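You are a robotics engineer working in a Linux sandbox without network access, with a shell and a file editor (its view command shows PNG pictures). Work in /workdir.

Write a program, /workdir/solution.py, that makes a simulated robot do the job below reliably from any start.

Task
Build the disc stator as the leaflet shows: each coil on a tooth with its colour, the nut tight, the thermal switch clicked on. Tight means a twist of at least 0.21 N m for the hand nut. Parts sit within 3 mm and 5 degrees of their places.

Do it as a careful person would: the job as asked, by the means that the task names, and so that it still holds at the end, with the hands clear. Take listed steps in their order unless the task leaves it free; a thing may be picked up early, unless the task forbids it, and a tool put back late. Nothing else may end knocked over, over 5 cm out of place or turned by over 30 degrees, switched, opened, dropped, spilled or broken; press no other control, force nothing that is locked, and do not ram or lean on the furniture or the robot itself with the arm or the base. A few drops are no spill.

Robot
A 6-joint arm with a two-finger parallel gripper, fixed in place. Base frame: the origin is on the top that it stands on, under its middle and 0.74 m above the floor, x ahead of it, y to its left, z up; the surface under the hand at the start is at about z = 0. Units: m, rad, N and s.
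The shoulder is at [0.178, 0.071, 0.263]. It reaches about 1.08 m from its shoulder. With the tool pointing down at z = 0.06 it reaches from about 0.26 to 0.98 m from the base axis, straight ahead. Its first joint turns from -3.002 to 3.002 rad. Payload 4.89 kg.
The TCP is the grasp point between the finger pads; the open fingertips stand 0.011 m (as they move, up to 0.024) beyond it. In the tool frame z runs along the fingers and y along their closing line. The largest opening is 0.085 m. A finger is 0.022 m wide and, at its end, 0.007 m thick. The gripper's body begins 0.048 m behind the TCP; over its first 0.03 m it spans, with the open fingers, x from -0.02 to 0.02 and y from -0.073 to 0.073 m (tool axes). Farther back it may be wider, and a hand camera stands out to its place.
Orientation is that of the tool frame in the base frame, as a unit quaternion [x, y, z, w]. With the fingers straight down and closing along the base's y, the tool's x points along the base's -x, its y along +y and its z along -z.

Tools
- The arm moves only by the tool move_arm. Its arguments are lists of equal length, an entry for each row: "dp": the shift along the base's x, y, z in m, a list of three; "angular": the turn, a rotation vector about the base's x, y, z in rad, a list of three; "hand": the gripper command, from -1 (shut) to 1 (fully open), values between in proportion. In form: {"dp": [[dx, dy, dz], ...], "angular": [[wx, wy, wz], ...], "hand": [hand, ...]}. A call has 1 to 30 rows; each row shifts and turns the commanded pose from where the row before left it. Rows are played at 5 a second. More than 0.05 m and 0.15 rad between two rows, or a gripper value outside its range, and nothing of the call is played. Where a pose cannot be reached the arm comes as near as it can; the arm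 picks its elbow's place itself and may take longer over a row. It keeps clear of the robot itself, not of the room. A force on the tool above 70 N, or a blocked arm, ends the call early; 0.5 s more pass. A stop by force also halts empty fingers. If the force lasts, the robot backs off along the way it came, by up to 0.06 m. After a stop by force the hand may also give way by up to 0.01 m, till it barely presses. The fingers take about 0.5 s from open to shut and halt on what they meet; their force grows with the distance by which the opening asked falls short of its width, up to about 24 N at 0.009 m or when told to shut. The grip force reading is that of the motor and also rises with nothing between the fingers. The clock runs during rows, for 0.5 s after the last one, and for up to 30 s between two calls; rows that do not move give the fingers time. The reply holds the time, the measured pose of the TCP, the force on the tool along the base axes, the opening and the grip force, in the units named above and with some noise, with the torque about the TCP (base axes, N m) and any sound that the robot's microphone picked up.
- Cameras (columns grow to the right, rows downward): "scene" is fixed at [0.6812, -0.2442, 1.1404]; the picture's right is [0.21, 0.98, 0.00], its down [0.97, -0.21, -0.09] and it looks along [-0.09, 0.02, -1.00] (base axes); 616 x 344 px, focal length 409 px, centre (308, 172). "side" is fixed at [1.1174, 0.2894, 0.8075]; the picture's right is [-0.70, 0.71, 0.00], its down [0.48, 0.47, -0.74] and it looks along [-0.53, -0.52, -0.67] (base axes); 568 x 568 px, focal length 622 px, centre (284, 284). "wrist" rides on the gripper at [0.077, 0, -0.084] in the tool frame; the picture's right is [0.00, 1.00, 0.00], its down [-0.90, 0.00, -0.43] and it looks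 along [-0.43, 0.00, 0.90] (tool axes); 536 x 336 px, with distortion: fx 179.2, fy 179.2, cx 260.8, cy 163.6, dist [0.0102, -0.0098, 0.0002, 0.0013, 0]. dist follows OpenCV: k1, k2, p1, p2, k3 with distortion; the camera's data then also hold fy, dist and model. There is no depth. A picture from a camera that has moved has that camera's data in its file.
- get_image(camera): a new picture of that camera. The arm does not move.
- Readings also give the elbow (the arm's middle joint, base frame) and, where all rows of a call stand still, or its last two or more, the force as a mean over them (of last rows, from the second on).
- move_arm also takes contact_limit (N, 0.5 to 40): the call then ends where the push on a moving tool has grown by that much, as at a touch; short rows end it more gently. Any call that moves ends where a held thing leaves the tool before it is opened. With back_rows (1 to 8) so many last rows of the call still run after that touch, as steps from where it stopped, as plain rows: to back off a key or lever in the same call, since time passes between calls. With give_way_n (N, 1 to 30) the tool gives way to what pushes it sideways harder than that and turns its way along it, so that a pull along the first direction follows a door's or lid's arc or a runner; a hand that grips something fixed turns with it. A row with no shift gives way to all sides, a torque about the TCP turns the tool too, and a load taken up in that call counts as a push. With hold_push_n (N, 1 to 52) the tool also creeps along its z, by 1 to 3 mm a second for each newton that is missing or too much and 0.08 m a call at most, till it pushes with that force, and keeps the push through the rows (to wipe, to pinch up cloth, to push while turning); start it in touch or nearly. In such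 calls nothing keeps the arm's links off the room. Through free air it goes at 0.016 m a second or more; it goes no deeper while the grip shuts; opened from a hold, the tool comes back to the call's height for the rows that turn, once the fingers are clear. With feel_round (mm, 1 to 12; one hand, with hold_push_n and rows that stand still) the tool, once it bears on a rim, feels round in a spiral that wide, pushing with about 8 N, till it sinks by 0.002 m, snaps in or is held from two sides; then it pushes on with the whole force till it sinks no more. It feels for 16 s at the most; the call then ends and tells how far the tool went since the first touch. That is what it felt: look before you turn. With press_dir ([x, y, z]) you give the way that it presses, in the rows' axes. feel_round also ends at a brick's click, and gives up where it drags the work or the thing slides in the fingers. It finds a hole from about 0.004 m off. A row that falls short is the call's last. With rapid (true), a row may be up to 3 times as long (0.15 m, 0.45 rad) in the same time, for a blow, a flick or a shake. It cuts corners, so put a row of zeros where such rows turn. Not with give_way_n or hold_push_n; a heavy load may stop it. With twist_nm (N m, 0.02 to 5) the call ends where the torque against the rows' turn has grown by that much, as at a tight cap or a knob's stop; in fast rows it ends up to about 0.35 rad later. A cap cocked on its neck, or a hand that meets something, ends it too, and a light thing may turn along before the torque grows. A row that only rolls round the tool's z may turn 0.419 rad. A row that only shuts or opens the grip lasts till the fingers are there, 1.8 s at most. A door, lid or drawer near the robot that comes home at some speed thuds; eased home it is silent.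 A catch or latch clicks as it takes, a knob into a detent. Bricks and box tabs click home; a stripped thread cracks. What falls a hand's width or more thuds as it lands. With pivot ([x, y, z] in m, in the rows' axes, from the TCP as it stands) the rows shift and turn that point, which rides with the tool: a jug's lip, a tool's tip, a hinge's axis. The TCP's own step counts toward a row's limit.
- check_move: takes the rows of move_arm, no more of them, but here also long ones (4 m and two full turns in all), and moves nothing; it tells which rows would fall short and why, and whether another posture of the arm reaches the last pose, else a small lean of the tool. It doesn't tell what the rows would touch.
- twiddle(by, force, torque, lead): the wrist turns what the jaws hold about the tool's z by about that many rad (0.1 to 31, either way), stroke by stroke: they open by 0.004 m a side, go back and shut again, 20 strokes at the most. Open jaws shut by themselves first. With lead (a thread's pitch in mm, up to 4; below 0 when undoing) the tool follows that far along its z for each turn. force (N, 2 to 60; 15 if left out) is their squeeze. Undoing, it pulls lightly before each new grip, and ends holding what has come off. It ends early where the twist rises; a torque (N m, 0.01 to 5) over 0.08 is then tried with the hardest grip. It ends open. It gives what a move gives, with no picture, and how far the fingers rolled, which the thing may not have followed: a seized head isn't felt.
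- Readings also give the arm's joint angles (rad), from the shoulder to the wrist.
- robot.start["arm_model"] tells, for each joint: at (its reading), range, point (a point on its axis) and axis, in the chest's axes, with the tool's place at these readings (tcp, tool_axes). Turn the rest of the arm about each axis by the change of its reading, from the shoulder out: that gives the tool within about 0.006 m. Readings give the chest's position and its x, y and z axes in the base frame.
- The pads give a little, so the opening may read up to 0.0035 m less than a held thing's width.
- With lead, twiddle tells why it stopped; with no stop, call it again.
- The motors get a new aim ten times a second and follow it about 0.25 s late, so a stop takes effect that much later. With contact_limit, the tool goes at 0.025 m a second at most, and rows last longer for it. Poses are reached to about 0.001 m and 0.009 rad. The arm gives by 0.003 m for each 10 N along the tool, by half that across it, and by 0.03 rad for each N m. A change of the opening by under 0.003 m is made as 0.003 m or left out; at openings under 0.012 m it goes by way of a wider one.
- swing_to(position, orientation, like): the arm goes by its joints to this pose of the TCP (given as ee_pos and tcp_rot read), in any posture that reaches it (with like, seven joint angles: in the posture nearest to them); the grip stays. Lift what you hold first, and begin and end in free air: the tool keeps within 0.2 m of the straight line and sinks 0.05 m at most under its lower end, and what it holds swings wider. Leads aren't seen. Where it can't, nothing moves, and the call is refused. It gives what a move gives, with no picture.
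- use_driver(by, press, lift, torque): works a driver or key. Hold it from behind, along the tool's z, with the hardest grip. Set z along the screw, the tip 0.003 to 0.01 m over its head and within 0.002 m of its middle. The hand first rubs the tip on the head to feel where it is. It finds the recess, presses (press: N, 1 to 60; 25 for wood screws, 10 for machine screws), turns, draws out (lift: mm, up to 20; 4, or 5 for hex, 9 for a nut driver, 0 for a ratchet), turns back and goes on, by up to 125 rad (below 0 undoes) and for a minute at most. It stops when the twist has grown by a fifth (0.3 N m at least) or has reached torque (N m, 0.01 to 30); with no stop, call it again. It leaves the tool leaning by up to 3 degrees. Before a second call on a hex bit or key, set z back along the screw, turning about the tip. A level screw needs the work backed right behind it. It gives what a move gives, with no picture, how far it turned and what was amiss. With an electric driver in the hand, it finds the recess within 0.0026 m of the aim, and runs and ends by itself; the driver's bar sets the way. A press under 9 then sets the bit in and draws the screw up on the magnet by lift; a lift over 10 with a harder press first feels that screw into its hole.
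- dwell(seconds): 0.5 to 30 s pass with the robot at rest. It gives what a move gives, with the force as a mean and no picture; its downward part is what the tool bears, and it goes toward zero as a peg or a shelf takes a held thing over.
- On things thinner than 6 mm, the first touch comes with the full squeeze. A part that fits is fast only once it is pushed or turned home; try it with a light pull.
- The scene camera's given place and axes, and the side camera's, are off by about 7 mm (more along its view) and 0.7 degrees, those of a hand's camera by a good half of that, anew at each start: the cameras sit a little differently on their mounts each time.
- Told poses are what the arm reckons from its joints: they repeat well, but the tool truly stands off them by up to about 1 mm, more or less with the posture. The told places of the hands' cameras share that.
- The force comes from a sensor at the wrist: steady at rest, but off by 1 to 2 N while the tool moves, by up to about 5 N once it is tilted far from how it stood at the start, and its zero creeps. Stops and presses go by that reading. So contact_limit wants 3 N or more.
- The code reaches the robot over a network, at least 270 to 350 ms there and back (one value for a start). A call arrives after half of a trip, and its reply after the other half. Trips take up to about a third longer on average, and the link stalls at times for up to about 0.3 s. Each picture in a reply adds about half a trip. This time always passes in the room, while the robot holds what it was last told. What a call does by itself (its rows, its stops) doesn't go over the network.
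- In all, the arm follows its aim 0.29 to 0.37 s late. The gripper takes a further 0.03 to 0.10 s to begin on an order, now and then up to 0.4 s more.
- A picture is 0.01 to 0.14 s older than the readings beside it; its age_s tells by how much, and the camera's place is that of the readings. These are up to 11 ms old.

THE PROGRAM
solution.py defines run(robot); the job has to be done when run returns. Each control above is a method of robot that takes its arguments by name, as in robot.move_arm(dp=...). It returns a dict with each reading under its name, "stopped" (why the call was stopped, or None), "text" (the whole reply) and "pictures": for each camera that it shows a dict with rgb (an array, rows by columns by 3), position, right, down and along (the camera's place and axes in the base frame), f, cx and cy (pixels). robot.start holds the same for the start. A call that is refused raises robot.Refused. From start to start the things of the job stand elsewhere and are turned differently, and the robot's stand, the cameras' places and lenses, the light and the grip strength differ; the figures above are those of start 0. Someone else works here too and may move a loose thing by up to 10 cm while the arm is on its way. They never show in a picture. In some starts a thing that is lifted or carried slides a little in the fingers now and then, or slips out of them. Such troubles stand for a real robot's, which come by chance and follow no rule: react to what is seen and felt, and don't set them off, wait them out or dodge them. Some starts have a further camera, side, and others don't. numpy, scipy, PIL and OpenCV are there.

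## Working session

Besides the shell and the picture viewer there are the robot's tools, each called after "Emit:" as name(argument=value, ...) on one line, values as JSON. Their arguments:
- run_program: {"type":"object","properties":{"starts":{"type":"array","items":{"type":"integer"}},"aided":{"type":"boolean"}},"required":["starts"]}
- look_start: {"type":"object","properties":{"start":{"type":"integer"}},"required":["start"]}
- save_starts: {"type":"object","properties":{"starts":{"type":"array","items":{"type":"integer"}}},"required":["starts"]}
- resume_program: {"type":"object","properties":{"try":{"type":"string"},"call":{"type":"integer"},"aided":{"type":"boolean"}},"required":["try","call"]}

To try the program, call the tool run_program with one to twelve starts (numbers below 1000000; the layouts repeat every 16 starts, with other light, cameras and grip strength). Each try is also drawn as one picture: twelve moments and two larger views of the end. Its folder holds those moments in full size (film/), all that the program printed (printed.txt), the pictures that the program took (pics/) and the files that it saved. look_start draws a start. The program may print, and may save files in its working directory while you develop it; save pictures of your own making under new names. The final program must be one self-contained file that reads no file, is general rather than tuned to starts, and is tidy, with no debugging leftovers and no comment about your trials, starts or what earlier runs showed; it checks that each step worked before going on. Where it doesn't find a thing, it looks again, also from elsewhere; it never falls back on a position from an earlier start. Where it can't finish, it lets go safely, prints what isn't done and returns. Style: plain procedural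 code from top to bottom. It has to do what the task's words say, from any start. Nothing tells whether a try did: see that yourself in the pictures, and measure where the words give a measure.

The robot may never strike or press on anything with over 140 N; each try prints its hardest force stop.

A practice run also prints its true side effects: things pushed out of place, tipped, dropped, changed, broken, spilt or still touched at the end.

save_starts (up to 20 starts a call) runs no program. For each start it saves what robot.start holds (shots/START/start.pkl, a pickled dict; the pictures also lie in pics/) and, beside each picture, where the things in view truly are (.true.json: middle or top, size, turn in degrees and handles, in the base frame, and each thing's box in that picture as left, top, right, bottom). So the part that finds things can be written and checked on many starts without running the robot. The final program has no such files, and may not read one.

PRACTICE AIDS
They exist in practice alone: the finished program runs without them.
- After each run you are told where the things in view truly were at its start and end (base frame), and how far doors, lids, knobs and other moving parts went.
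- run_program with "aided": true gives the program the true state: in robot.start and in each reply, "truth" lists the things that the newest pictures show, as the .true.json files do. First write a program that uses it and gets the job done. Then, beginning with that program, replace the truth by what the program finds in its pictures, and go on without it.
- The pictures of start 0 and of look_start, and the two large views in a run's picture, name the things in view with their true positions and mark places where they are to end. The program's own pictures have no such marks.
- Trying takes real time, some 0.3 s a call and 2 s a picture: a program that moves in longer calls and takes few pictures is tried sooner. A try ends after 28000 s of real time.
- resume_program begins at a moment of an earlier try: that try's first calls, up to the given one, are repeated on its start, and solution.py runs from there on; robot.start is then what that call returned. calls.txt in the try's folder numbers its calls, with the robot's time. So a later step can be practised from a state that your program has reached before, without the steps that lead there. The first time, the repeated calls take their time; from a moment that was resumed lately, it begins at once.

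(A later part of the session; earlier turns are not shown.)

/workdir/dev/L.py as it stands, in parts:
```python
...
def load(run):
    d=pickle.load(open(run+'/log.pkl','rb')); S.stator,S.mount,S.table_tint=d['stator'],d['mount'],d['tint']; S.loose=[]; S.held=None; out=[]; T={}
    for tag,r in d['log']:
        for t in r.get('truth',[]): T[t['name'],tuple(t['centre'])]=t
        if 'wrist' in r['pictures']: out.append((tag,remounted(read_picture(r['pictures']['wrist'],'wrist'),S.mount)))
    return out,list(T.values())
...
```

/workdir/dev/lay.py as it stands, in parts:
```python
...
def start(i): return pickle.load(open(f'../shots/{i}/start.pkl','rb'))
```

```bash
cd /workdir; cat src/e_find.py src/f_handle.py
```

```text
# ---------------------------------------------------------------- keeping track of the loose parts

def forget(part):
    S.loose = [other for other in S.loose if other is not part]
    S.last_seen = part.pose[0] * [1, 1, 0]


def note_parts(picture, place, half):
    """Brings the list of loose parts up to date within a square; where two finds overlap the larger counts."""
    S.views = S.views[-40:] + [picture]
    S.loose = [part for part in S.loose if table_share(picture, face_points(part.kind, part.pose)) < 0.8]
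    for kind in SIZES:
        for part in parts_in(picture, kind, place, half):
            overlap = [apart(other.pose[0], part.pose[0]) < 0.7 * (spread_of(kind) + spread_of(other.kind))
                       for other in S.loose]
            if all((spread_of(kind), part.sharpness) > (spread_of(other.kind), other.sharpness)
                   for other, clash in zip(S.loose, overlap) if clash):
                S.loose = [other for other, clash in zip(S.loose, overlap) if not clash] + [part]
    log('parts', [(p.kind[:6], p.pose[0], round(p.quality, 2)) for p in S.loose if apart(p.pose[0], place) < half])


def known(kind):
    return [part for part in S.loose if part.kind == kind and not part.is_stuck]


def is_accounted_for(place, picture):
    """Whether a known part, loose or fitted, shows in the picture where this place does."""
    sight = (place - picture.position) / np.linalg.norm(place - picture.position)
    taken = S.loose + sum(S.filled.values(), [])
    return any(np.linalg.norm(np.cross(other.pose[0] - place, sight)) < 0.015 for other in taken)


def examine(kind, place, picture):
    """Looks from three more sides at a place seen in a picture, and notes a part of this kind, however it lies."""
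    pictures = [picture] + [look_at(place, 0.2, yaw, 0.1) for yaw in (0.0, 2.1, 4.2)]
    pose, quality = fit_anyhow(pictures, kind, place)
    log('examine', kind, place, pose and (pose[0], pose[1][:, 2]), quality, pose and [has_its_colour(p, kind, pose) for p in pictures])
    if quality > (0.7 if kind == SWITCH else 0.45) and sum(has_its_colour(view, kind, pose) for view in pictures) > 2:
        if room_at(pose[0][None])[0] > 0 and not all(is_accounted_for(pose[0], view) for view in pictures):
            axes = pose[1] if pose[1][2, 2] > 0 else turned_over(pose[1])
            S.loose.append(loose_part(kind, (pose[0], axes), quality, quality / np.sqrt(0.15), is_flat=False))


def odd_places(picture, kind, place, half):
    """Places where the picture hints at a part that does not lie flat on the table; the likeliest first."""
    hints = []
    for rest in resting_poses(kind, place, toppled=True):
        for lift in (0.0, 0.012, 0.024, 0.048):
            for pose in search(picture, kind, shifted(rest, lift * UP), half, most=100):
                if has_its_colour(picture, kind, pose) and room_at(pose[0][None])[0] > 0:
                    pose, quality = refine([picture], kind, pose, ANYHOW)
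                    hints.append((quality, pose[0]))
    places = []
    for quality, hint in sorted(hints, key=lambda hint: -hint[0]):
        if quality > 0.45 and all(apart(hint, other) > 0.025 for other in places):
            places.append(hint)
            log('hint', kind, hint, quality, is_accounted_for(hint, picture))
    return [hint for hint in places if not is_accounted_for(hint, picture)]


def overview(yaw=None):
    """Views that together show the table round the stator: the place looked at, the distance and the yaw."""
    places = [(0.12, 0.3), (-0.1, 0.3), (-0.14, 0), (-0.1, -0.3), (0.12, -0.3), (0.12, 0)]
    return [(on_stator(x, y, 0), 0.36, yaw) for x, y in places]


def survey(place, distance=0.28, yaw=None):
    note_parts(look_at(place, distance, yaw), place, 0.85 * distance)


def look_for(kind, count):
    """Searches until so many loose parts of a kind are known: first for flat ones, then for those that lie anyhow."""
    near = [(S.last_seen, distance, yaw) for distance, yaw in ((0.28, None), (0.22, 0.0), (0.22, 2.1), (0.22, 4.2))
            if S.last_seen is not None]
    far = [(on_stator(x, side * y, 0), 0.25, yaw) for yaw in (None, 2.5)
           for x, side in ((0.07, 1), (0.28, -1), (-0.14, 1)) for y in np.arange(-2, 3) * 0.24]
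    for view in near + overview(yaw=0.0):
        if len(known(kind)) < count:
            survey(*view)
    for place, distance, yaw in near + far:
        if len(known(kind)) < count:
            survey(place, distance, yaw)
        if len(known(kind)) < count:
            for hint in odd_places(S.views[-1], kind, place, 0.85 * distance)[:2]:
                if len(known(kind)) < count:
                    examine(kind, hint, S.views[-1])
    if len(known(kind)) < count:
        raise Unfinished(f"a {kind} was not found within reach")


def follow(part, picture):
    """Corrects a part's pose from a close picture; false if the picture does not show it there."""
    pose = part.pose
    if not part.is_flat:
        return has_its_colour(picture, part.kind, pose)
    for _ in range(2):
        pose, quality = refine([picture], part.kind, pose, ON_TABLE)
    log('follow', part.kind, pose[0], pose[0] - part.pose[0], turn_between(part.pose[1], pose[1])[2], quality)
    if quality < (0.76 if part.kind in COILS else 0.62) or not has_its_colour(picture, part.kind, pose):
        return False
    part.pose = pose
    return True


def confirm(part, picture):
    """Follows a part in a picture or, as shadows and reflections may hide it, in a few from elsewhere."""
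    for pitch in (0.25, -0.2, None):
        if follow(part, picture):
            return
        is_gone = table_share(picture, face_points(part.kind, part.pose)) > 0.8
        if pitch is None or is_gone:
            break
        picture = look_at(part.pose[0], 0.22, pitch=pitch)
    forget(part)
    if not is_gone:
        examine(part.kind, part.pose[0], picture)
    raise Setback(f"the {part.kind} is not as it was seen before")


def end_darkness(picture, pose, end):
    """How much darker the middle of one end of the switch is than its rim."""
    face = np.array([[x, y, end * SIZES[SWITCH][2] / 2] for x in (-0.003, 0, 0.003, -0.0088, 0.0088)
                     for y in (-0.001, 0, 0.001)])
    green = sample(picture.rgb, project(picture, pose[0] + face @ pose[1].T))[:, 1]
    return 1 - green[:9].mean() / green[9:].mean()


def read_switch(part):
    """Makes sure how the switch lies, and turns its pose so that the socket is at the end against z."""
    picture = look_at(part.pose[0], 0.17, pitch=0.25)
    seen = parts_in(picture, SWITCH, part.pose[0], 0.02)
    if not seen:
        forget(part)
        raise Setback("the thermal switch is not where it was seen")
    part.pose, darkness = seen[0].pose, {}
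    for end in (1, -1):
        normal = end * part.pose[1][:, 2]
        for yaw, pitch in ((bearing(normal), -0.4), (bearing(-normal), 0.85)):
            if abs(normal[2]) < 0.5 and end not in darkness:
                picture = look_at(part.pose[0], 0.17, yaw, pitch)
                follow(part, picture)
            sight = picture.position - part.pose[0]
            if normal @ sight > 0.4 * np.linalg.norm(sight):
                darkness[end] = end_darkness(picture, part.pose, end) - 0.15
    log('switch', part.pose, darkness)
    if not darkness:
        raise Setback("neither end of the thermal switch could be seen")
    if darkness.get(1, 0) > darkness.get(-1, 0):
        part.pose = part.pose[0], turned_over(part.pose[1])
    part.is_read = True


# ---------------------------------------------------------------- picking up and putting down

def grips_on(part):
    """Where the fingers can close on a part: the middle, the direction and the width of each grip."""
    position, axes = levelled(part.kind, part.pose)
    if part.kind == SWITCH:
        return [(position, bearing(axes[:, k]), SIZES[SWITCH][k]) for k in range(3) if abs(axes[2, k]) < 0.6]
    if on_side(axes):
        return [(position, bearing(axes[:, 2]) + angle, SIZES[part.kind][k]) for angle, k in ((PI / 2, 1), (0, 2))]
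    if part.kind in COILS:
        return [(position + axes @ [x, side * y, 0], bearing(axes[:, 0]) + side * angle, width)
                for x, y, angle, width in COIL_GRIPS for side in ((1, -1) if angle else (1,))]
    return [(position, angle, 0.034 if part.kind == BUSH else 0.032) for angle in np.arange(12) * PI / 12]


def grasps_on(part, grips, pitches, tip_height):
    """Tool poses for some grips, in the part's frame, with the fingertips so high above the part's foot."""
    grasps, level = [], levelled(part.kind, part.pose)
    foot = depth_of(part.kind, level[1])
    for middle, direction, width in grips:
        for yaw in (direction + PI / 2, direction - PI / 2):
            for pitch in pitches:
                axes = tool_axes(yaw, pitch)
                tip = middle + 0.008 * np.sin(pitch) * heading(yaw)
                tip[2] += tip_height - foot + 0.011 * abs(np.sin(pitch))
                grasp = compose(invert(level), backed((tip, axes), tip_length(width)))
                pose = compose(part.pose, grasp)
                cost = sum(strain(backed(pose, back), width + GRIP_PLAY, part) for back in (0, 0.05, LOOK_BACK))
                grasps.append(SimpleNamespace(pose=grasp, width=width, pitch=pitch,
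                                              cost=cost + 0.3 * pitch ** 2 + effort(pose) + 0.3 * (width > 0.05)))
    return [grasp for grasp in grasps if grasp.cost < np.inf]


def can_grasp(part, grasp):
    pose = compose(part.pose, grasp.pose)
    return within_reach(backed(pose, LOOK_BACK), pose)


def plan_fitting(part, seats):
    """The easiest upright grasp that also suits one of the seats, and that seat; or None."""
    if part.pose[1][2, 2] < 0.9 or not part.is_flat:
        return None
    options = []
    grips = grips_on(part)[:1] if part.kind in COILS + (SWITCH,) else grips_on(part)
    grasps = {height: grasps_on(part, grips, [0.0], height) for height in {seat.tip_height for seat in seats}}
    for seat in seats:
        for grasp in grasps[seat.tip_height]:
            for yaw in seat.turns:
                pose = seat.pose[0], turn(yaw * UP) @ seat.pose[1]
                tool = compose(pose, grasp.pose)
                cost = sum(strain(backed(tool, back), grasp.width + GRIP_PLAY, S.stator) for back in (0, 0.07))
                options.append((grasp.cost + cost + 0.01 * abs(posture_of(tool)[5]), grasp, pose))
    for cost, grasp, pose in sorted(options, key=lambda option: option[0])[:4]:
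        tool = compose(pose, grasp.pose)
        if cost < 0.6 and can_grasp(part, grasp) and within_reach(backed(tool, 0.07), tool):
            return grasp, pose
    return None


def uprightness(kind, axes):
    """One for a part that stands as it is fitted; coils and the bush are alike at both ends."""
    return abs(axes[2, 2]) if kind in COILS + (BUSH,) else axes[2, 2]


def ways_to_shift(part):
    """Grasps for moving a part elsewhere, easiest first, each with the axes that the part is to have there."""
    options, level = [], levelled(part.kind, part.pose)[1]
    pitches = np.radians([-45, -40, -30, -20, -10, 0, 10, 20, 30, 40, 45, 50, 55])
    heights = (0.006,) if part.kind == BOARD else (0.003,) if part.is_flat else (0.004, 0.011)
    for grasp in sum((grasps_on(part, grips_on(part), pitches, height) for height in heights), []):
        for tilt in (0, PI / 2, -PI / 2):
            axes = turn(tilt * level @ grasp.pose[1][:, 1]) @ level
            gain = uprightness(part.kind, axes) > min(uprightness(part.kind, level) + 0.5, 0.7)
            if -0.8 < grasp.pitch + tilt < 1.0 and (gain or tilt == 0):
                options.append((grasp.cost + (0 if gain else 1), grasp, axes))
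    return sorted(options, key=lambda option: option[0])[:15]


def pick(part, grasp, rest):
    """Looks at a part once more from above the grasp, takes it and lifts it."""
    set_opening(grasp.width + GRIP_PLAY)
    travel(backed(compose(part.pose, grasp.pose), LOOK_BACK))
    confirm(part, take_picture())
    pose = compose(part.pose, grasp.pose)
    if np.linalg.norm(here()[0] - backed(pose, LOOK_BACK)[0]) > 0.02:
        travel(backed(pose, LOOK_BACK))
    glide(backed(pose, 0.035))
    settle(backed(pose, 0.035))
    if not feel_to(pose):
        set_opening(0.0)
    forget(part)
    log('grip', part.kind, S.now["opening"], here()[0] - pose[0])
    if abs(S.now["opening"] - grasp.width) > (0.004 if grasp.width < 0.05 and part.is_flat else 0.012):
        is_there = S.now["opening"] > 0.01
        let_go(grasp.width + GRIP_PLAY)
        if is_there:
            examine(part.kind, part.pose[0], look_at(part.pose[0], 0.22))
        raise Setback(f"the fingers did not close on the {part.kind}")
    position, axes = compose(invert(here()), part.pose)
    position[1] = invert(grasp.pose)[0][1]
    S.held = SimpleNamespace(kind=part.kind, width=S.now["opening"], pose=(position, axes), rest=rest)
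    glide(backed(pose, 0.06))


def let_go(opening):
    """Opens the fingers and draws them back."""
    S.held = None
    set_opening(opening)
    play(*rows_through([backed(here(), 0.06)]))


def free_spots(kind):
    """Bare places on the table that the upright hand reaches with ease, the handiest first."""
    disc = square(0.05, 0.0125).reshape(-1, 3)
    spots = []
    for x in np.arange(-0.12, 0.33, 0.03):
        for y in np.arange(-0.42, 0.43, 0.03):
            spot = on_stator(x, y, 0.0)
            room = room_at(spot[None] + 0.01 * UP)[0] - spread_of(kind)
            if 0.38 < apart(spot, SHOULDER) < 0.8 and bearing(spot - SHOULDER) > -1.35 and room > 0.025:
                if any(table_share(view, spot + disc) > 0.97 for view in S.views):
                    spots.append((apart(spot, here()[0]) + 20 * max(0.07 - room, 0), spot))
    return [spot for _, spot in sorted(spots, key=lambda spot: spot[0])]


def put_down():
    """Sets the held part down on a free spot, lying as its entry rest tells, where it is easy to take again."""
    kind, options = S.held.kind, []
    for rank, spot in enumerate(free_spots(kind)[:50]):
        for yaw in np.arange(16) * PI / 8:
            axes = turn(yaw * UP) @ S.held.rest
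            pose = spot + depth_of(kind, axes) * UP, axes
            tool = tool_for(pose)
            cost = sum(strain(backed(tool, back), S.held.width + GRIP_PLAY, floor=-0.004) for back in (0, 0.06))
            askew = np.sin(bearing(axes[:, 0]) - bearing(spot - SHOULDER)) ** 2
            options.append((cost + 0.1 * askew + effort(tool) + 0.003 * rank, tool, pose))
    for cost, tool, pose in sorted(options, key=lambda option: option[0])[:150]:
        part = loose_part(kind, pose)
        handy = abs(pose[1][2, 2]) > 0.7 or any(way[0] < 0.8 for way in ways_to_shift(part))
        above, behind = shifted(tool, 0.03 * UP), backed(tool, 0.06)
        if cost < 4 and handy and within_reach(above, tool, behind, shifted(behind, 0.05 * UP)):
            travel(above)
            feel_to(shifted(tool, -0.004 * UP), 5)
            log('down', kind, pose[0], cost, here()[0] - tool[0])
            let_go(S.held.width + GRIP_PLAY)
            S.last_seen = pose[0] * [1, 1, 0]
            if kind == NUT:
                S.nut_top = pose[1][:, 2]
            return
    raise Unfinished(f"there is no free spot for the {kind}")


def shift_aside(part):
    """Moves a part that lies awkwardly to a free spot, and stands it up; behind the post that takes a folded wrist."""
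    ways = {}
    for S.wrist in (-1, 1):
        ways[S.wrist] = ways_to_shift(part)
    for side in sorted(ways, key=lambda side: ways[side][0][0] - 0.15 * side if ways[side] else np.inf):
        for cost, grasp, rest in ways[side]:
            if cost < (10 if part.is_flat else 4):
                fold_wrist(side)
                if can_grasp(part, grasp):
                    log('shift', part.kind, part.pose[0], side, cost, grasp.pitch, grasp.width)
                    pick(part, grasp, rest)
                    put_down()
                    fold_wrist(1)
                    survey(S.last_seen)
                    return
    log('ways', [(side, [w[0] for w in ways[side][:3]]) for side in ways])
    part.is_stuck = True
    raise Setback(f"a {part.kind} lies out of reach")


def fetch(kind, seats):
    """Takes a part so that it can go straight down on a seat, moving it first if need be; returns where it goes."""
    for _ in range(5):
        look_for(kind, len(seats))
        parts = sorted(known(kind), key=lambda part: -part.quality)[:len(seats)]
        part = min(parts, key=lambda part: apart(part.pose[0], S.stator[0]))
        if kind == SWITCH and part.is_flat and not part.is_read:
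            read_switch(part)
        if kind == NUT and part.pose[1][:, 2] @ S.nut_top < -0.5:
            part.pose = part.pose[0], turned_over(part.pose[1])
        plan = plan_fitting(part, seats)
        if plan:
            pick(part, plan[0], part.pose[1])
            return plan[1]
        shift_aside(part)
    raise Setback(f"the {kind} could not be laid ready")
```

```bash
cd /workdir; cat src/g_fit.py src/z_log.py src/z_r.py; cat mk.sh
```

```text
# ---------------------------------------------------------------- fitting

def seats_for(kind):
    """Where parts of a kind belong, the turns in which they fit there, and how high to grip them for it."""
    def seat(radius, angle, foot, turns, tip_height):
        pose = on_stator(*(radius * heading(angle)[:2]), foot + SIZES[kind][2] / 2), turn(angle * UP) @ S.stator[1]
        return SimpleNamespace(pose=pose, turns=turns, tip_height=tip_height)

    if kind in COILS:
        return [seat(COIL_RING, angle, SEAT, [0.0], 0.013 if abs(np.cos(angle)) < 0.6 else 0.008)
                for angle, colour in zip(TOOTH_ANGLES, S.colours) if colour == kind]
    if kind == SWITCH:
        return [seat(TAB_RING, 0.0, SEAT, [PI / 2, -PI / 2], 0.008)]
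    foot, tip_height = {BUSH: (SEAT, 0.009), BOARD: (BOARD_SEAT, 0.007), NUT: (NUT_SEAT, 0.003)}[kind]
    return [seat(0.0, 0.0, foot, np.arange(8) * PI / 4, tip_height)]


def is_seated(picture, kind, seat, lift=0.0):
    pose = seat.pose[0] + lift * UP, turn(seat.turns[0] * UP) @ seat.pose[1]
    found, quality = refine([picture], kind, pose, ON_SEAT)
    log('seated', kind, (found[0] - pose[0]) * 1000, quality, has_its_colour(picture, kind, pose))
    return quality > 0.4 and apart(found[0], pose[0]) < 0.0025 and has_its_colour(picture, kind, pose)


def free_seats(kind):
    """The seats that still lack their part; the nut counts from the moment it is on the stud."""
    picture = look_at(on_stator(0.02, 0, TOOTH_TOP), 0.24, pitch=0.1)
    lifts = (NUT_TRAVEL, NUT_TRAVEL / 2, 0.0) if kind == NUT else (0.0,)
    seats = [(any(is_seated(picture, kind, seat, lift) for lift in lifts), seat) for seat in seats_for(kind)]
    S.filled[kind] = [seat for is_filled, seat in seats if is_filled]
    return [seat for is_filled, seat in seats if not is_filled]


def measure_slide():
    """Sees how far the held part has slid down between the fingers."""
    picture, expected = take_picture(), compose(here(), S.held.pose)
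    seen, quality = max((refine([picture], S.held.kind, shifted(expected, -slide * UP), IN_HAND)
                         for slide in (0.0, 0.004, 0.008, 0.012)), key=lambda fit: fit[1])
    log('held', S.held.kind, (seen[0] - expected[0]) * 1000, quality)
    if quality > 0.25 and expected[0][2] - seen[0][2] > 0.0015:
        S.held.pose = compose(invert(here()), shifted(expected, (seen[0] - expected[0]) * UP))
    return quality > 0.25


def tool_for(pose):
    """The tool pose that puts the held part at a pose."""
    return compose(pose, invert(S.held.pose))


def height_over(pose):
    return here()[0][2] - tool_for(pose)[0][2]


def bring_over(pose, height):
    """Carries the held part so high above a pose."""
    travel(shifted(tool_for(pose), height * UP))
    if not measure_slide():
        raise Setback(f"the {S.held.kind} has moved in the fingers")
    settle(shifted(tool_for(pose), height * UP))


def lower_to(pose, force=6):
    """Lowers the held part straight down until it bears, or to just below a pose."""
    feel_to(shifted(here(), -(height_over(pose) + 0.005) * UP), force)
    log('lower', S.held.kind, (here()[0] - tool_for(pose)[0]) * 1000, S.now["force"])


def press(force, **options):
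    play([STILL] * 10, [STILL] * 10, hold_push_n=force, **options)


def is_down(pose, margin):
    """Whether the held part is down at a pose, allowing for how it has slid in the fingers."""
    if height_over(pose) > margin:
        measure_slide()
    return height_over(pose) <= margin


def slide_on(kind, pose):
    """Lowers a coil over its tooth, or the bush or the board over the stud."""
    entry = (TOOTH_TOP if kind in COILS else STUD_TOP) - pose[0][2] + SIZES[kind][2] / 2
    bring_over(pose, entry + 0.012)
    lower_to(pose)
    for force in (9, 14):
        if not is_down(pose, 0.0012):
            press(force, feel_round=3)
            lower_to(pose)
    if not is_down(pose, 0.0017):
        glide(shifted(here(), (entry + 0.012 - height_over(pose)) * UP))
        raise Setback(f"the {kind} did not go down")
    let_go(S.held.width + 0.009)


def shows_collar():
    """Whether the upper face of the held nut is uneven: the collar that belongs underneath shades it."""
    picture, middle = take_picture(), compose(here(), S.held.pose)[0]
    face = np.vstack([circle(radius, SIZES[NUT][2] / 2, STILL)[:, :3] for radius in np.linspace(0.008, 0.0125, 4)])
    dark, light = np.percentile(sample(picture.rgb, project(picture, middle + face))[:, 1], [8, 70])
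    log('collar', 1 - dark / light)
    return dark < 0.7 * light


def start_nut(pose):
    """Sets the nut on the stud and turns it into the thread."""
    bring_over(pose, NUT_TRAVEL + 0.015)
    if shows_collar():
        S.held.pose = S.held.pose[0], turned_over(S.held.pose[1])
        S.held.rest = turned_over(S.held.rest)
        raise Setback("the hand nut is upside down")
    lower_to(pose, 5)
    if not is_down(pose, NUT_TRAVEL + 0.002):
        press(6, feel_round=2)
    if not is_down(pose, NUT_TRAVEL + 0.002) or height_over(pose) < NUT_TRAVEL / 3:
        glide(shifted(here(), 0.03 * UP))
        raise Setback("the hand nut did not meet the thread")
    step = (ROLL_LIMIT - 0.1 - S.now["joint angles"][6]) / 15
    play([STILL] * 15, [-step * UP] * 15, hold_push_n=4)
    let_go(SIZES[NUT][0] + GRIP_PLAY)


def tighten_nut():
    """Runs the nut down until the wrist feels the twist, and then makes sure that it sits on the board."""
    width = SIZES[NUT][0]
    grip = on_stator(0, 0, NUT_SEAT + 0.0065 + tip_length(width)), tool_axes(posture_of(here())[0] + PI)
    set_opening(width + GRIP_PLAY)
    travel(backed(grip, 0.04))
    for twist in NUT_TWISTS:
        settle(grip)
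        stop = note(S.robot.twiddle(by=13, torque=twist, lead=THREAD_PITCH))["stopped"]
        log('twiddle', twist, stop, S.now["fingers rolled"], [l for l in S.now["text"].split("\n") if "heard" in l], S.now["moment"], (here()[0] - grip[0]) * 1000)
        if stop:
            break
    let_go(width + GRIP_PLAY)
    if "twist" not in (stop or ""):
        raise Setback("the hand nut did not come tight")
    if not is_seated(look_at(on_stator(0, 0, NUT_SEAT), 0.2, pitch=-0.35), NUT, seats_for(NUT)[0]):
        raise Setback("the hand nut is not down on the board")


def has_snapped():
    return "snap" in S.now["text"]


def click_on_switch(pose):
    """Presses the switch home on its tab until it is heard to snap."""
    for force in (22, 32):
        bring_over(pose, 0.025)
        lower_to(pose, 5)
        if not has_snapped() and not is_down(pose, 0.004):
            press(force, feel_round=2)
        if not has_snapped() and is_down(pose, 0.004):
            press(force)
        log('pressed', (here()[0] - tool_for(pose)[0]) * 1000, S.now["force"], has_snapped())
        if has_snapped():
            let_go(S.held.width + GRIP_PLAY)
            return
        glide(shifted(here(), 0.025 * UP))
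    raise Setback("the thermal switch did not click on")


def fit_next(kind):
    """Fits one more part of a kind, unless the stator is seen to carry them all; true if it does."""
    seats = free_seats(kind)
    if not seats:
        if kind == NUT:
            tighten_nut()
        return True
    pose = fetch(kind, seats)
    if kind == NUT:
        start_nut(pose)
    elif kind == SWITCH:
        click_on_switch(pose)
    else:
        slide_on(kind, pose)
    return False


def fit_all(kind):
    """Fits all parts of a kind, starting afresh with an empty hand after each setback."""
    for _ in range(16):
        try:
            if S.held is not None:
                put_down()
            fold_wrist(1)
            if fit_next(kind):
                return
        except (Setback, S.robot.Refused) as setback:
            print(f"Trying again: {setback}.")
            log('SETBACK', setback)
    raise Unfinished(f"the {kind} could not be fitted")


def withdraw():
    """Sets down what is held and raises the hand."""
    with suppress(Unfinished, Setback, S.robot.Refused):
        if S.held is not None:
            put_down()
    with suppress(Setback, S.robot.Refused):
        if S.held is not None:
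            feel_to(shifted(here(), -here()[0][2] * UP), 5)
            let_go(S.held.width + GRIP_PLAY)
        glide(shifted(here(), max(0.2 - here()[0][2], 0) * UP))


def run(robot):
    S.robot, S.now, S.opening, S.wrist, S.table_tint = robot, robot.start, FULL_OPENING, 1, np.zeros(2)
    S.held, S.last_seen, S.loose, S.filled, S.views, S.nut_top = None, None, [], {}, [], UP
    to_do = [*COILS, BUSH, BOARD, NUT, SWITCH]
    try:
        take_posture(posture_of(here()))
        find_stator()
        for view in overview():
            survey(*view)
        while to_do:
            fit_all(to_do[0])
            to_do.pop(0)
    except (Unfinished, Setback, robot.Refused) as reason:
        print(f"Stopped: {reason}. Not done: {', '.join(to_do)}.")
    else:
        print("The stator is built.")
    withdraw()


import pickle
np.set_printoptions(precision=4, suppress=True, linewidth=200)
LOG = open('log.txt', 'w'); REC = []; TRUTH = {}
def fmt(x):
    if isinstance(x, (float, np.floating)): return f'{x:.4g}'
    if isinstance(x, np.ndarray) and x.ndim == 1: return '[' + ' '.join(f'{v:.4f}'.rstrip('0') if abs(x).max() < 1.2 else f'{v:.2f}' for v in x) + ']'
    if isinstance(x, (list, tuple)): return '(' + ' '.join(fmt(v) for v in x) + ')'
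    return str(x).replace('\n', '')
def log(*a):
    print(f"{S.now['clock']:.0f} c{Spy.n} p{len(REC)-1}", *[fmt(x) for x in a], file=LOG, flush=True)
class Spy:
    n = 0
    def __init__(self, r): self.r = r; self.start = r.start; self.Refused = r.Refused
    def __getattr__(self, name):
        def call(**k):
            rep = getattr(self.r, name)(**k); Spy.n += 1
            if name == 'get_image':
                import inspect
                REC.append(dict(pic=rep['pictures'], truth=rep.get('truth'), now={a: b for a, b in S.now.items() if a not in ('pictures', 'truth')}, held=None if S.held is None else dict(vars(S.held)), by=[f.function for f in inspect.stack()[2:6]]))
            elif name == 'move_arm' and (rep['stopped'] and not any(o in k for o in ('contact_limit', 'twist_nm', 'hold_push_n')) or 'heard' in rep['text'] or 'out of reach' in rep['text']):
                log('!!', rep['stopped'], [l for l in rep['text'].split('\n') if 'heard' in l or 'reach' in l], np.array(rep['ee_pos']))
            elif name == 'check_move' and rep.get('would fall short'): log('short', str(rep['would fall short'])[:150])
            return rep
        return call
real_run = run
def run(robot):
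    try:
        real_run(Spy(robot))
    finally:
        pickle.dump(dict(rec=REC, **{a: getattr(S, b, None) for a, b in (('stator', 'stator'), ('mount', 'mount'), ('tint', 'table_tint'), ('colours', 'colours'))}), open('rec.pkl', 'wb'))

def find_stator():
    S.stator=(np.array([0.16626645561031883, -0.49850653360164354, 0.0]),np.array([[0.7072509261068836, -0.7069626068760324, 0.0], [0.7069626068760324, 0.7072509261068836, 0.0], [0.0, 0.0, 1.0]])); S.mount=np.array([-0.0009299684377217795, 0.002670369036687992, 0.006018938026545269, -0.010426201130235088, 0.001202588667677415, 0.0016455585128883567]); S.table_tint=np.array([0.08601522445678711, -0.16878223419189453]); S.colours=['blue coil', 'red coil', 'yellow coil', 'blue coil', 'red coil', 'yellow coil', 'blue coil', 'red coil', 'yellow coil']

_fit_all=fit_all
def fit_all(kind):
    if list(SIZES).index(kind) < 1: S.filled[kind]=seats_for(kind)
    else: _fit_all(kind)
#!/bin/bash
cd /workdir/src
if [ "$1" = final ]; then cat [a-h]_*.py | grep -v '^ *log(' > ../solution.py; else cat [a-h]_*.py z_log.py $1 > ../solution.py; fi
python3 -c "compile(open('/workdir/solution.py').read(),'s','exec')"; wc -l ../solution.py
```

```bash
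cd /workdir; ls runs/050_start127 runs/050_start125; grep -v ' parts ' runs/050_start127/log.txt | grep -n -E 'switch|shift|short|route|down|SETBACK|ways|examine|noview|!!' | cut -c1-260 | head -70
```

```text
runs/050_start125:
calls.txt
film
film.png
log.txt
pics
printed.txt
rec.pkl
solution.py

runs/050_start127:
calls.txt
film
film.png
log.txt
pics
printed.txt
rec.pkl
solution.py
18:155 c86 p21 shift red coil [0.8746 -0.431 0.012] 1 0.0238 -0.1745 0.048
21:176 c96 p22 down red coil [0.8299 -0.1354 0.012] 0.01349 [0.0013 -0.0002 0.0001]
46:377 c193 p43 shift yellow coil [0.1001 -0.3412 0.012] 1 0.02983 0.1745 0.048
49:404 c205 p44 down yellow coil [0.4399 -0.0153 0.012] 0.02013 [-0.0002 0.0002 0.0003]
60:454 c235 p49 shift blue coil [0.297 -0.1677 0.012] 1 0.02281 -0.1745 0.048
63:470 c244 p50 SETBACK the fingers did not close on the blue coil
67:477 c251 p52 shift blue coil [0.2925 -0.0821 0.012] 1 0.04638 -0.3491 0.048
70:503 c263 p53 down blue coil [0.4399 -0.0453 0.012] 0.006998 [-0. -0.0001 0.]
110:752 c387 p81 examine centre bush [0.447 -0.1768 0.0289] ([0.4489 -0.1955 0.0395] [0.9218 0.3657 -0.129]) 0.3177 (True True False True)
111:780 c397 p84 examine centre bush [0.5621 -0.2719 0.0241] ([0.5404 -0.288 0.0456] [0.9855 0.1425 0.0924]) 0.3542 (True False True True)
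115:824 c410 p88 examine centre bush [0.5789 -0.1728 0.045] ([0.5631 -0.1887 0.0125] [0.0289 0.9996 -0.0038]) 0.375 (True True True True)
116:850 c420 p91 examine centre bush [0.5458 -0.2022 0.0367] ([0.5398 -0.213 0.039] [-0.8008 0.5933 0.0818]) 0.3542 (False True True True)
128:889 c432 p95 examine centre bush [0.6991 -0.1125 0.0153] ([0.6719 -0.108 0.0608] [0.5556 0.8314 0.0068]) 0.3281 (True False False False)
129:917 c442 p98 examine centre bush [0.6051 -0.1694 0.0392] ([0.6056 -0.149 0.0589] [0.9632 0.2675 0.0273]) 0.3229 (True False False False)
136:950 c455 p102 examine centre bush [0.5716 -0.19 0.0384] ([0.5615 -0.1876 0.0191] [-0.06 0.9923 0.1082]) 0.401 (True True True True)
137:978 c465 p105 examine centre bush [0.5176 -0.2528 0.0691] ([0.5217 -0.252 0.0445] [0.8992 0.4376 -0.0044]) 0.4271 (True False False False)
142:1021 c478 p109 examine centre bush [0.985 -0.064 0.0307] ([0.9857 -0.0794 0.0343] [0.8303 0.5439 0.1218]) 0.3333 (True False False False)
143:1055 c489 p112 examine centre bush [1.1376 -0.1033 0.0757] ([1.25 -0.05 0.03] [-0.5814 0.8128 0.0371]) 0.2917 (True False False False)
155:1097 c502 p116 examine centre bush [0.5819 -0.2016 0.0342] ([0.5626 -0.1891 0.013] [0.0437 0.9767 0.2099]) 0.4583 (True True True True)
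156:1097 c503 p116 shift centre bush [0.5626 -0.1891 0.013] 1 2.701 -0.6981 0.034
158:1140 c524 p121 examine centre bush [0.5626 -0.1891 0.013] ([0.5668 -0.1897 0.0114] [0.9934 -0.008 0.1149]) 0.4219 (True True True True)
159:1140 c524 p121 SETBACK the fingers did not close on the centre bush
175:1264 c571 p136 examine centre bush [0.5049 -0.1936 0.0269] ([0.4977 -0.1919 0.0381] [0.3546 0.9349 -0.0172]) 0.4115 (True True True True)
176:1298 c581 p139 examine centre bush [0.3704 -0.3595 0.0189] ([0.4163 -0.3334 0.0479] [-0.548 0.836 0.0272]) 0.5104 (True True False True)
187:1339 c594 p143 examine centre bush [0.5473 -0.1875 0.1044] ([0.5025 -0.1919 0.0208] [0.9553 -0.2737 0.112]) 0.4896 (True True True True)
188:1339 c594 p143 ways ((-1 (30.45 30.69 31.48)) (1 (30.42 30.69 31.48)))
189:1339 c594 p143 SETBACK a centre bush lies out of reach
210:1601 c662 p155 seated thermal switch [-0.0321 0.5053 0.] 0.15 True
211:1609 c668 p157 follow thermal switch [0.5362 -0.4498 0.0073] [0.0001 0.0002 0.] -0.004227 1
212:1619 c672 p158 follow thermal switch [0.536 -0.4498 0.0073] [-0.0002 -0. 0.] 0.0122 1
213:1632 c676 p159 follow thermal switch [0.5359 -0.45 0.0073] [-0.0001 -0.0001 0.] 0.004118 1
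214:1632 c676 p159 switch ([0.5359 -0.45 0.0073] [[-0.9988 -0.      0.0498] [ 0.0498 -0.      0.9988] [-0.      1.      0.    ]]) {1: np.float32(0.16495165)}
215:1632 c677 p159 shift thermal switch [0.5359 -0.45 0.0073] 1 1.014 0 0.026
216:1637 c680 p160 follow thermal switch [0.5356 -0.4501 0.0073] [-0.0002 -0.0001 0.] -0.01129 0.925
217:1643 c683 p160 grip thermal switch 0.0261 [0.0006 -0.0001 -0.0003]
218:1656 c687 p160 down thermal switch [0.6798 -0.3754 0.0073] 0.02862 [0.0008 -0.0004 -0.0002]
219:1674 c698 p163 follow thermal switch [0.6799 -0.3758 0.0073] [-0.0003 -0.0001 0.] 0.003974 1
220:1684 c702 p164 follow thermal switch [0.6795 -0.3758 0.0073] [-0.0004 0. 0.] 0.009857 1
221:1684 c702 p164 switch ([0.6795 -0.3758 0.0073] [[-0.9077 -0.      0.4196] [ 0.4196 -0.      0.9077] [-0.      1.      0.    ]]) {1: np.float32(-0.06544784), -1: np.float32(0.23242739)}
222:1684 c703 p164 shift thermal switch [0.6795 -0.3758 0.0073] 1 0.1975 -0.6981 0.0206
223:1697 c707 p165 follow thermal switch [0.6799 -0.3759 0.0073] [0.0004 -0.0001 0.] 0.001594 1
224:1705 c712 p165 grip thermal switch 0.0211 [-0.0004 -0.0004 0.0003]
225:1719 c717 p165 down thermal switch [0.7098 -0.3454 0.013] 0.03383 [-0.0003 -0.0007 0.0013]
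226:1732 c725 p167 switch ([0.7099 -0.3454 0.013] [[-0.9051 -0.4251  0.    ] [ 0.4251 -0.9051  0.    ] [ 0.      0.      1.    ]]) {1: np.float32(-0.14514521)}
227:1732 c726 p167 shift thermal switch [0.7099 -0.3454 0.013] 1 0.009652 0 0.0206
228:1737 c729 p168 follow thermal switch [0.7096 -0.3459 0.013] [-0.0003 -0.0005 0.] 0.003129 1
229:1744 c732 p168 grip thermal switch 0.0211 [-0.0002 0.0001 -0.0001]
230:1750 c736 p168 down thermal switch [0.7098 -0.3454 0.013] 0.0005582 [-0.0004 -0.0006 0.]
231:1762 c744 p170 switch ([0.7093 -0.3456 0.013] [[-0.909  -0.4169  0.    ] [ 0.4169 -0.909   0.    ] [ 0.      0.      1.    ]]) {1: np.float32(-0.1253185)}
232:1762 c745 p170 shift thermal switch [0.7093 -0.3456 0.013] 1 0.005378 0 0.0206
233:1767 c748 p171 follow thermal switch [0.7094 -0.346 0.013] [0.0001 -0.0004 0.] -0.0141 1
234:1773 c751 p171 grip thermal switch 0.0211 [-0.0002 -0.0004 0.0001]
235:1780 c755 p171 down thermal switch [0.7098 -0.3454 0.013] 0.0006619 [0.0002 -0.0004 0.0001]
236:1792 c763 p173 switch ([0.71 -0.3455 0.013] [[-0.9142 -0.4052  0.    ] [ 0.4052 -0.9142  0.    ] [ 0.      0.      1.    ]]) {1: np.float32(-0.14774093)}
237:1792 c764 p173 shift thermal switch [0.71 -0.3455 0.013] 1 0.005525 0 0.0206
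238:1796 c767 p174 follow thermal switch [0.7097 -0.3455 0.013] [-0.0003 -0. 0.] 0.00298 1
239:1803 c771 p174 grip thermal switch 0.0207 [0.0002 -0.0002 0.0003]
240:1810 c775 p174 down thermal switch [0.7098 -0.3454 0.013] 0.0005864 [-0. -0.0003 0.0001]
241:1816 c780 p175 SETBACK the thermal switch could not be laid ready
242:1823 c783 p176 seated thermal switch [5.93 4.35 0.00] 0.3 True
243:1827 c786 p177 switch ([0.7099 -0.3453 0.013] [[-0.9154 -0.4026  0.    ] [ 0.4026 -0.9154  0.    ] [ 0.      0.      1.    ]]) {1: np.float32(-0.15562573)}
244:1827 c787 p177 shift thermal switch [0.7099 -0.3453 0.013] 1 0.005664 0 0.0206
245:1831 c790 p178 follow thermal switch [0.7096 -0.3453 0.013] [-0.0003 0. 0.] 0.004623 1
246:1838 c793 p178 grip thermal switch 0.0207 [-0.0001 0.0002 -0.0003]
247:1844 c797 p178 down thermal switch [0.7098 -0.3454 0.013] 0.0007726 [0.0003 0. -0.0004]
248:1856 c805 p180 switch ([0.7102 -0.3449 0.013] [[-0.913 -0.408  0.   ] [ 0.408 -0.913  0.   ] [ 0.     0.     1.   ]]) {1: np.float32(-0.16425744)}
249:1856 c806 p180 shift thermal switch [0.7102 -0.3449 0.013] 1 0.005679 0 0.0206
250:1861 c809 p181 follow thermal switch [0.7101 -0.3453 0.013] [-0.0001 -0.0003 0.] 0.01192 1
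251:1868 c813 p181 grip thermal switch 0.0207 [0. 0.0001 0.0005]
252:1875 c817 p181 down thermal switch [0.7098 -0.3454 0.013] 0.00077 [0.0004 0.0004 -0.0001]
```

Emit:
save_starts(starts=[125])

```text
shots/125: start.pkl, pics/000_scene.true.json, pics/000_wrist.true.json, pics/000_side.true.json
```

```bash
cd /workdir; sed -n 100,210p runs/050_start127/log.txt | cut -c1-330; python3 -c "
import pickle
s=pickle.load(open('shots/125/start.pkl','rb')); print(s['joint angles'], s['ee_pos'], s['elbow'])
r=pickle.load(open('runs/050_start127/rec.pkl','rb')); print(r['stator'])"; cat runs/050_start125/printed.txt
```

```text
560 c297 p59 held blue coil [-0.004 -0.0761 -0.03] 0.45
564 c298 p59 lower blue coil [0.4184 0.2535 0.5004] (-0.4 1.1 1.5)
570 c303 p60 seated blue coil [1.10 -3.79 0.00] 0.25 False
570 c303 p60 seated blue coil [0.612 -0.0821 0.] 0.9875 True
570 c303 p60 seated blue coil [0.2284 -0.0586 0.] 0.975 True
576 c308 p61 follow blue coil [0.1674 -0.446 0.012] [-0. -0.0002 0.] -0.01345 0.9625
583 c311 p61 grip blue coil 0.0441 [0.0003 0.0002 -0.0006]
589 c314 p62 held blue coil [-0.0766 0.0198 -1.0178] 0.6875
594 c316 p62 lower blue coil [0.0503 -0.2329 0.3008] (-0.9 1 1.9)
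599 c321 p63 seated blue coil [0.106 -0.4498 0.] 0.9875 True
599 c321 p63 seated blue coil [0.2711 -0.0444 0.] 1 True
599 c321 p63 seated blue coil [-0.2504 -0.0175 0.] 0.9875 True
602 c324 p64 seated centre bush [1.30 3.16 0.00] 0.08333 True
608 c329 p65 follow centre bush [0.6057 -0.072 0.012] [0.0006 0.001 0.] 0 0.9167
615 c333 p65 grip centre bush 0.0335 [-0.0003 0.0002 0.0004]
622 c336 p66 held centre bush [-0.0223 0.0517 -0.1949] 0.7708
630 c339 p66 lower centre bush [0.1798 0.1233 -0.0011] (-0.1 0.7 1.8)
635 c344 p67 seated centre bush [0.1768 0.0409 0.] 0.375 True
639 c347 p68 parts ()
651 c350 p69 parts ()
661 c353 p70 parts ()
670 c356 p71 parts ()
683 c360 p72 parts ((connec [0.3251 -0.4165 0.009] 0.78))
690 c363 p73 parts ((hand n [0.4401 -0.4492 0.008] 0.88) (connec [0.3251 -0.4166 0.009] 0.86))
698 c366 p74 parts ((connec [0.3251 -0.4166 0.009] 0.86) (hand n [0.4401 -0.4493 0.008] 1) (therma [0.5363 -0.4499 0.0073] 1))
706 c369 p75 parts ((therma [0.5363 -0.4499 0.0073] 1))
714 c372 p76 parts ()
722 c375 p77 parts ((connec [0.3251 -0.4166 0.009] 0.86) (hand n [0.4401 -0.4493 0.008] 1) (therma [0.5363 -0.4499 0.0073] 1))
729 c378 p78 parts ()
729 c378 p78 hint centre bush [0.447 -0.1768 0.0289] 0.5625 False
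729 c378 p78 hint centre bush [0.5621 -0.2719 0.0241] 0.5417 False
729 c378 p78 hint centre bush [0.3846 -0.1907 0.009] 0.5208 False
729 c378 p78 hint centre bush [0.5669 -0.183 0.0209] 0.5208 False
729 c378 p78 hint centre bush [0.5374 -0.2394 -0.0025] 0.5208 False
729 c378 p78 hint centre bush [0.5676 -0.2453 0.0295] 0.5208 False
729 c378 p78 hint centre bush [0.4296 -0.2431 0.0651] 0.5208 False
729 c378 p78 hint centre bush [0.5397 -0.2905 0.0561] 0.5 True
729 c378 p78 hint centre bush [0.4684 -0.1503 0.0844] 0.5 False
729 c378 p78 hint centre bush [0.4114 -0.1795 0.0328] 0.4792 False
729 c378 p78 hint centre bush [0.5154 -0.2145 0.0697] 0.4792 True
729 c378 p78 hint centre bush [0.5893 -0.2062 0.0828] 0.4792 False
752 c387 p81 examine centre bush [0.447 -0.1768 0.0289] ([0.4489 -0.1955 0.0395] [0.9218 0.3657 -0.129]) 0.3177 (True True False True)
780 c397 p84 examine centre bush [0.5621 -0.2719 0.0241] ([0.5404 -0.288 0.0456] [0.9855 0.1425 0.0924]) 0.3542 (True False True True)
802 c401 p85 parts ()
802 c401 p85 hint centre bush [0.5789 -0.1728 0.045] 0.4792 False
802 c401 p85 hint centre bush [0.5458 -0.2022 0.0367] 0.4792 False
802 c401 p85 hint centre bush [0.5838 -0.2154 0.0659] 0.4583 False
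824 c410 p88 examine centre bush [0.5789 -0.1728 0.045] ([0.5631 -0.1887 0.0125] [0.0289 0.9996 -0.0038]) 0.375 (True True True True)
850 c420 p91 examine centre bush [0.5458 -0.2022 0.0367] ([0.5398 -0.213 0.039] [-0.8008 0.5933 0.0818]) 0.3542 (False True True True)
863 c423 p92 parts ()
863 c423 p92 hint centre bush [0.6991 -0.1125 0.0153] 0.6458 False
863 c423 p92 hint centre bush [0.6051 -0.1694 0.0392] 0.6042 False
863 c423 p92 hint centre bush [0.4868 -0.2123 0.0837] 0.6042 False
863 c423 p92 hint centre bush [0.5846 -0.1364 0.0788] 0.5833 False
863 c423 p92 hint centre bush [0.5617 -0.1858 0.0707] 0.5208 False
863 c423 p92 hint centre bush [0.5641 -0.2276 0.0678] 0.5 False
863 c423 p92 hint centre bush [0.6182 -0.2116 0.0172] 0.4792 False
863 c423 p92 hint centre bush [0.7185 -0.1341 0.0461] 0.4792 False
863 c423 p92 hint centre bush [0.4516 -0.1759 0.0374] 0.4583 False
863 c423 p92 hint centre bush [0.7655 -0.1892 0.0465] 0.4583 False
863 c423 p92 hint centre bush [0.6713 -0.1081 0.0726] 0.4583 False
889 c432 p95 examine centre bush [0.6991 -0.1125 0.0153] ([0.6719 -0.108 0.0608] [0.5556 0.8314 0.0068]) 0.3281 (True False False False)
917 c442 p98 examine centre bush [0.6051 -0.1694 0.0392] ([0.6056 -0.149 0.0589] [0.9632 0.2675 0.0273]) 0.3229 (True False False False)
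921 c445 p99 parts ()
921 c445 p99 hint centre bush [0.5716 -0.19 0.0384] 0.6458 False
921 c445 p99 hint centre bush [0.5176 -0.2528 0.0691] 0.6042 False
921 c445 p99 hint centre bush [0.676 -0.0326 0.0683] 0.5833 False
921 c445 p99 hint centre bush [0.5421 -0.2056 0.0385] 0.5 False
921 c445 p99 hint centre bush [0.6982 -0.0158 0.0331] 0.5 False
921 c445 p99 hint centre bush [0.6482 0.0937 0.0636] 0.4583 False
950 c455 p102 examine centre bush [0.5716 -0.19 0.0384] ([0.5615 -0.1876 0.0191] [-0.06 0.9923 0.1082]) 0.401 (True True True True)
978 c465 p105 examine centre bush [0.5176 -0.2528 0.0691] ([0.5217 -0.252 0.0445] [0.8992 0.4376 -0.0044]) 0.4271 (True False False False)
990 c468 p106 parts ()
990 c468 p106 hint centre bush [0.985 -0.064 0.0307] 0.5208 False
990 c468 p106 hint centre bush [1.1376 -0.1033 0.0757] 0.5208 False
990 c468 p106 hint centre bush [1.0604 -0.2019 0.0379] 0.4792 False
990 c468 p106 hint centre bush [1.0603 -0.4093 0.0352] 0.4583 False
1021 c478 p109 examine centre bush [0.985 -0.064 0.0307] ([0.9857 -0.0794 0.0343] [0.8303 0.5439 0.1218]) 0.3333 (True False False False)
1055 c489 p112 examine centre bush [1.1376 -0.1033 0.0757] ([1.25 -0.05 0.03] [-0.5814 0.8128 0.0371]) 0.2917 (True False False False)
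1063 c492 p113 parts ()
1063 c492 p113 hint centre bush [0.5819 -0.2016 0.0342] 0.5833 False
1063 c492 p113 hint centre bush [0.5733 -0.2832 0.112] 0.5833 False
1063 c492 p113 hint centre bush [0.5031 -0.2281 0.068] 0.5625 True
1063 c492 p113 hint centre bush [0.5577 -0.211 0.0852] 0.5625 False
1063 c492 p113 hint centre bush [0.4958 -0.1929 0.0191] 0.5 False
1063 c492 p113 hint centre bush [0.5507 -0.2708 0.0824] 0.5 False
1063 c492 p113 hint centre bush [0.5932 -0.3522 0.0428] 0.4792 False
1063 c492 p113 hint centre bush [0.5938 -0.2309 0.0468] 0.4792 False
1063 c492 p113 hint centre bush [0.5565 -0.0137 0.0454] 0.4792 False
1063 c492 p113 hint centre bush [0.5301 -0.1172 0.079] 0.4792 False
1063 c492 p113 hint centre bush [0.7242 -0.1173 0.0216] 0.4583 False
1097 c502 p116 examine centre bush [0.5819 -0.2016 0.0342] ([0.5626 -0.1891 0.013] [0.0437 0.9767 0.2099]) 0.4583 (True True True True)
1097 c503 p116 shift centre bush [0.5626 -0.1891 0.013] 1 2.701 -0.6981 0.034
1116 c510 p117 grip centre bush 0.0488 [0.0007 0.0032 0.0037]
1140 c524 p121 examine centre bush [0.5626 -0.1891 0.013] ([0.5668 -0.1897 0.0114] [0.9934 -0.008 0.1149]) 0.4219 (True True True True)
1140 c524 p121 SETBACK the fingers did not close on the centre bush
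1146 c527 p122 seated centre bush [0.4467 -0.2993 0.] 0.3958 True
1149 c530 p123 parts ()
1164 c534 p124 parts ()
1173 c537 p125 parts ()
1182 c540 p126 parts ()
1196 c544 p127 parts ((connec [0.3251 -0.4166 0.009] 0.86))
1203 c547 p128 parts ((connec [0.3251 -0.4166 0.009] 0.86) (hand n [0.4401 -0.4493 0.008] 1))
1211 c550 p129 parts ((connec [0.3251 -0.4166 0.009] 0.86) (hand n [0.4401 -0.4493 0.008] 1) (therma [0.5364 -0.4498 0.0073] 1))
1219 c553 p130 parts ((therma [0.5364 -0.4498 0.0073] 1))
1227 c556 p131 parts ()
1234 c559 p132 parts ((connec [0.3251 -0.4166 0.009] 0.86) (hand n [0.4401 -0.4493 0.008] 1) (therma [0.5364 -0.4498 0.0073] 1))
1241 c562 p133 parts ()
1241 c562 p133 hint centre bush [0.4098 -0.3385 0.027] 0.7917 True
1241 c562 p133 hint centre bush [0.5049 -0.1936 0.0269] 0.6042 False
1241 c562 p133 hint centre bush [0.3704 -0.3595 0.0189] 0.5833 False
[1.37, -1.639, 0.0, 1.463, -0.176, 1.571, 1.37] [-0.1494, -0.3583, 0.378] [-0.031, -0.4141, 0.234]
(array([ 0.46984871, -0.28534528,  0.        ]), array([[ 1.43341829e-04, -9.99999990e-01,  0.00000000e+00],
       [ 9.99999990e-01,  1.43341829e-04,  0.00000000e+00],
       [ 0.00000000e+00,  0.00000000e+00,  1.00000000e+00]]))
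Stopped: the arm found no way into the posture that it needs. Not done: red coil, yellow coil, blue coil, centre bush, connection board, hand nut, thermal switch.
```

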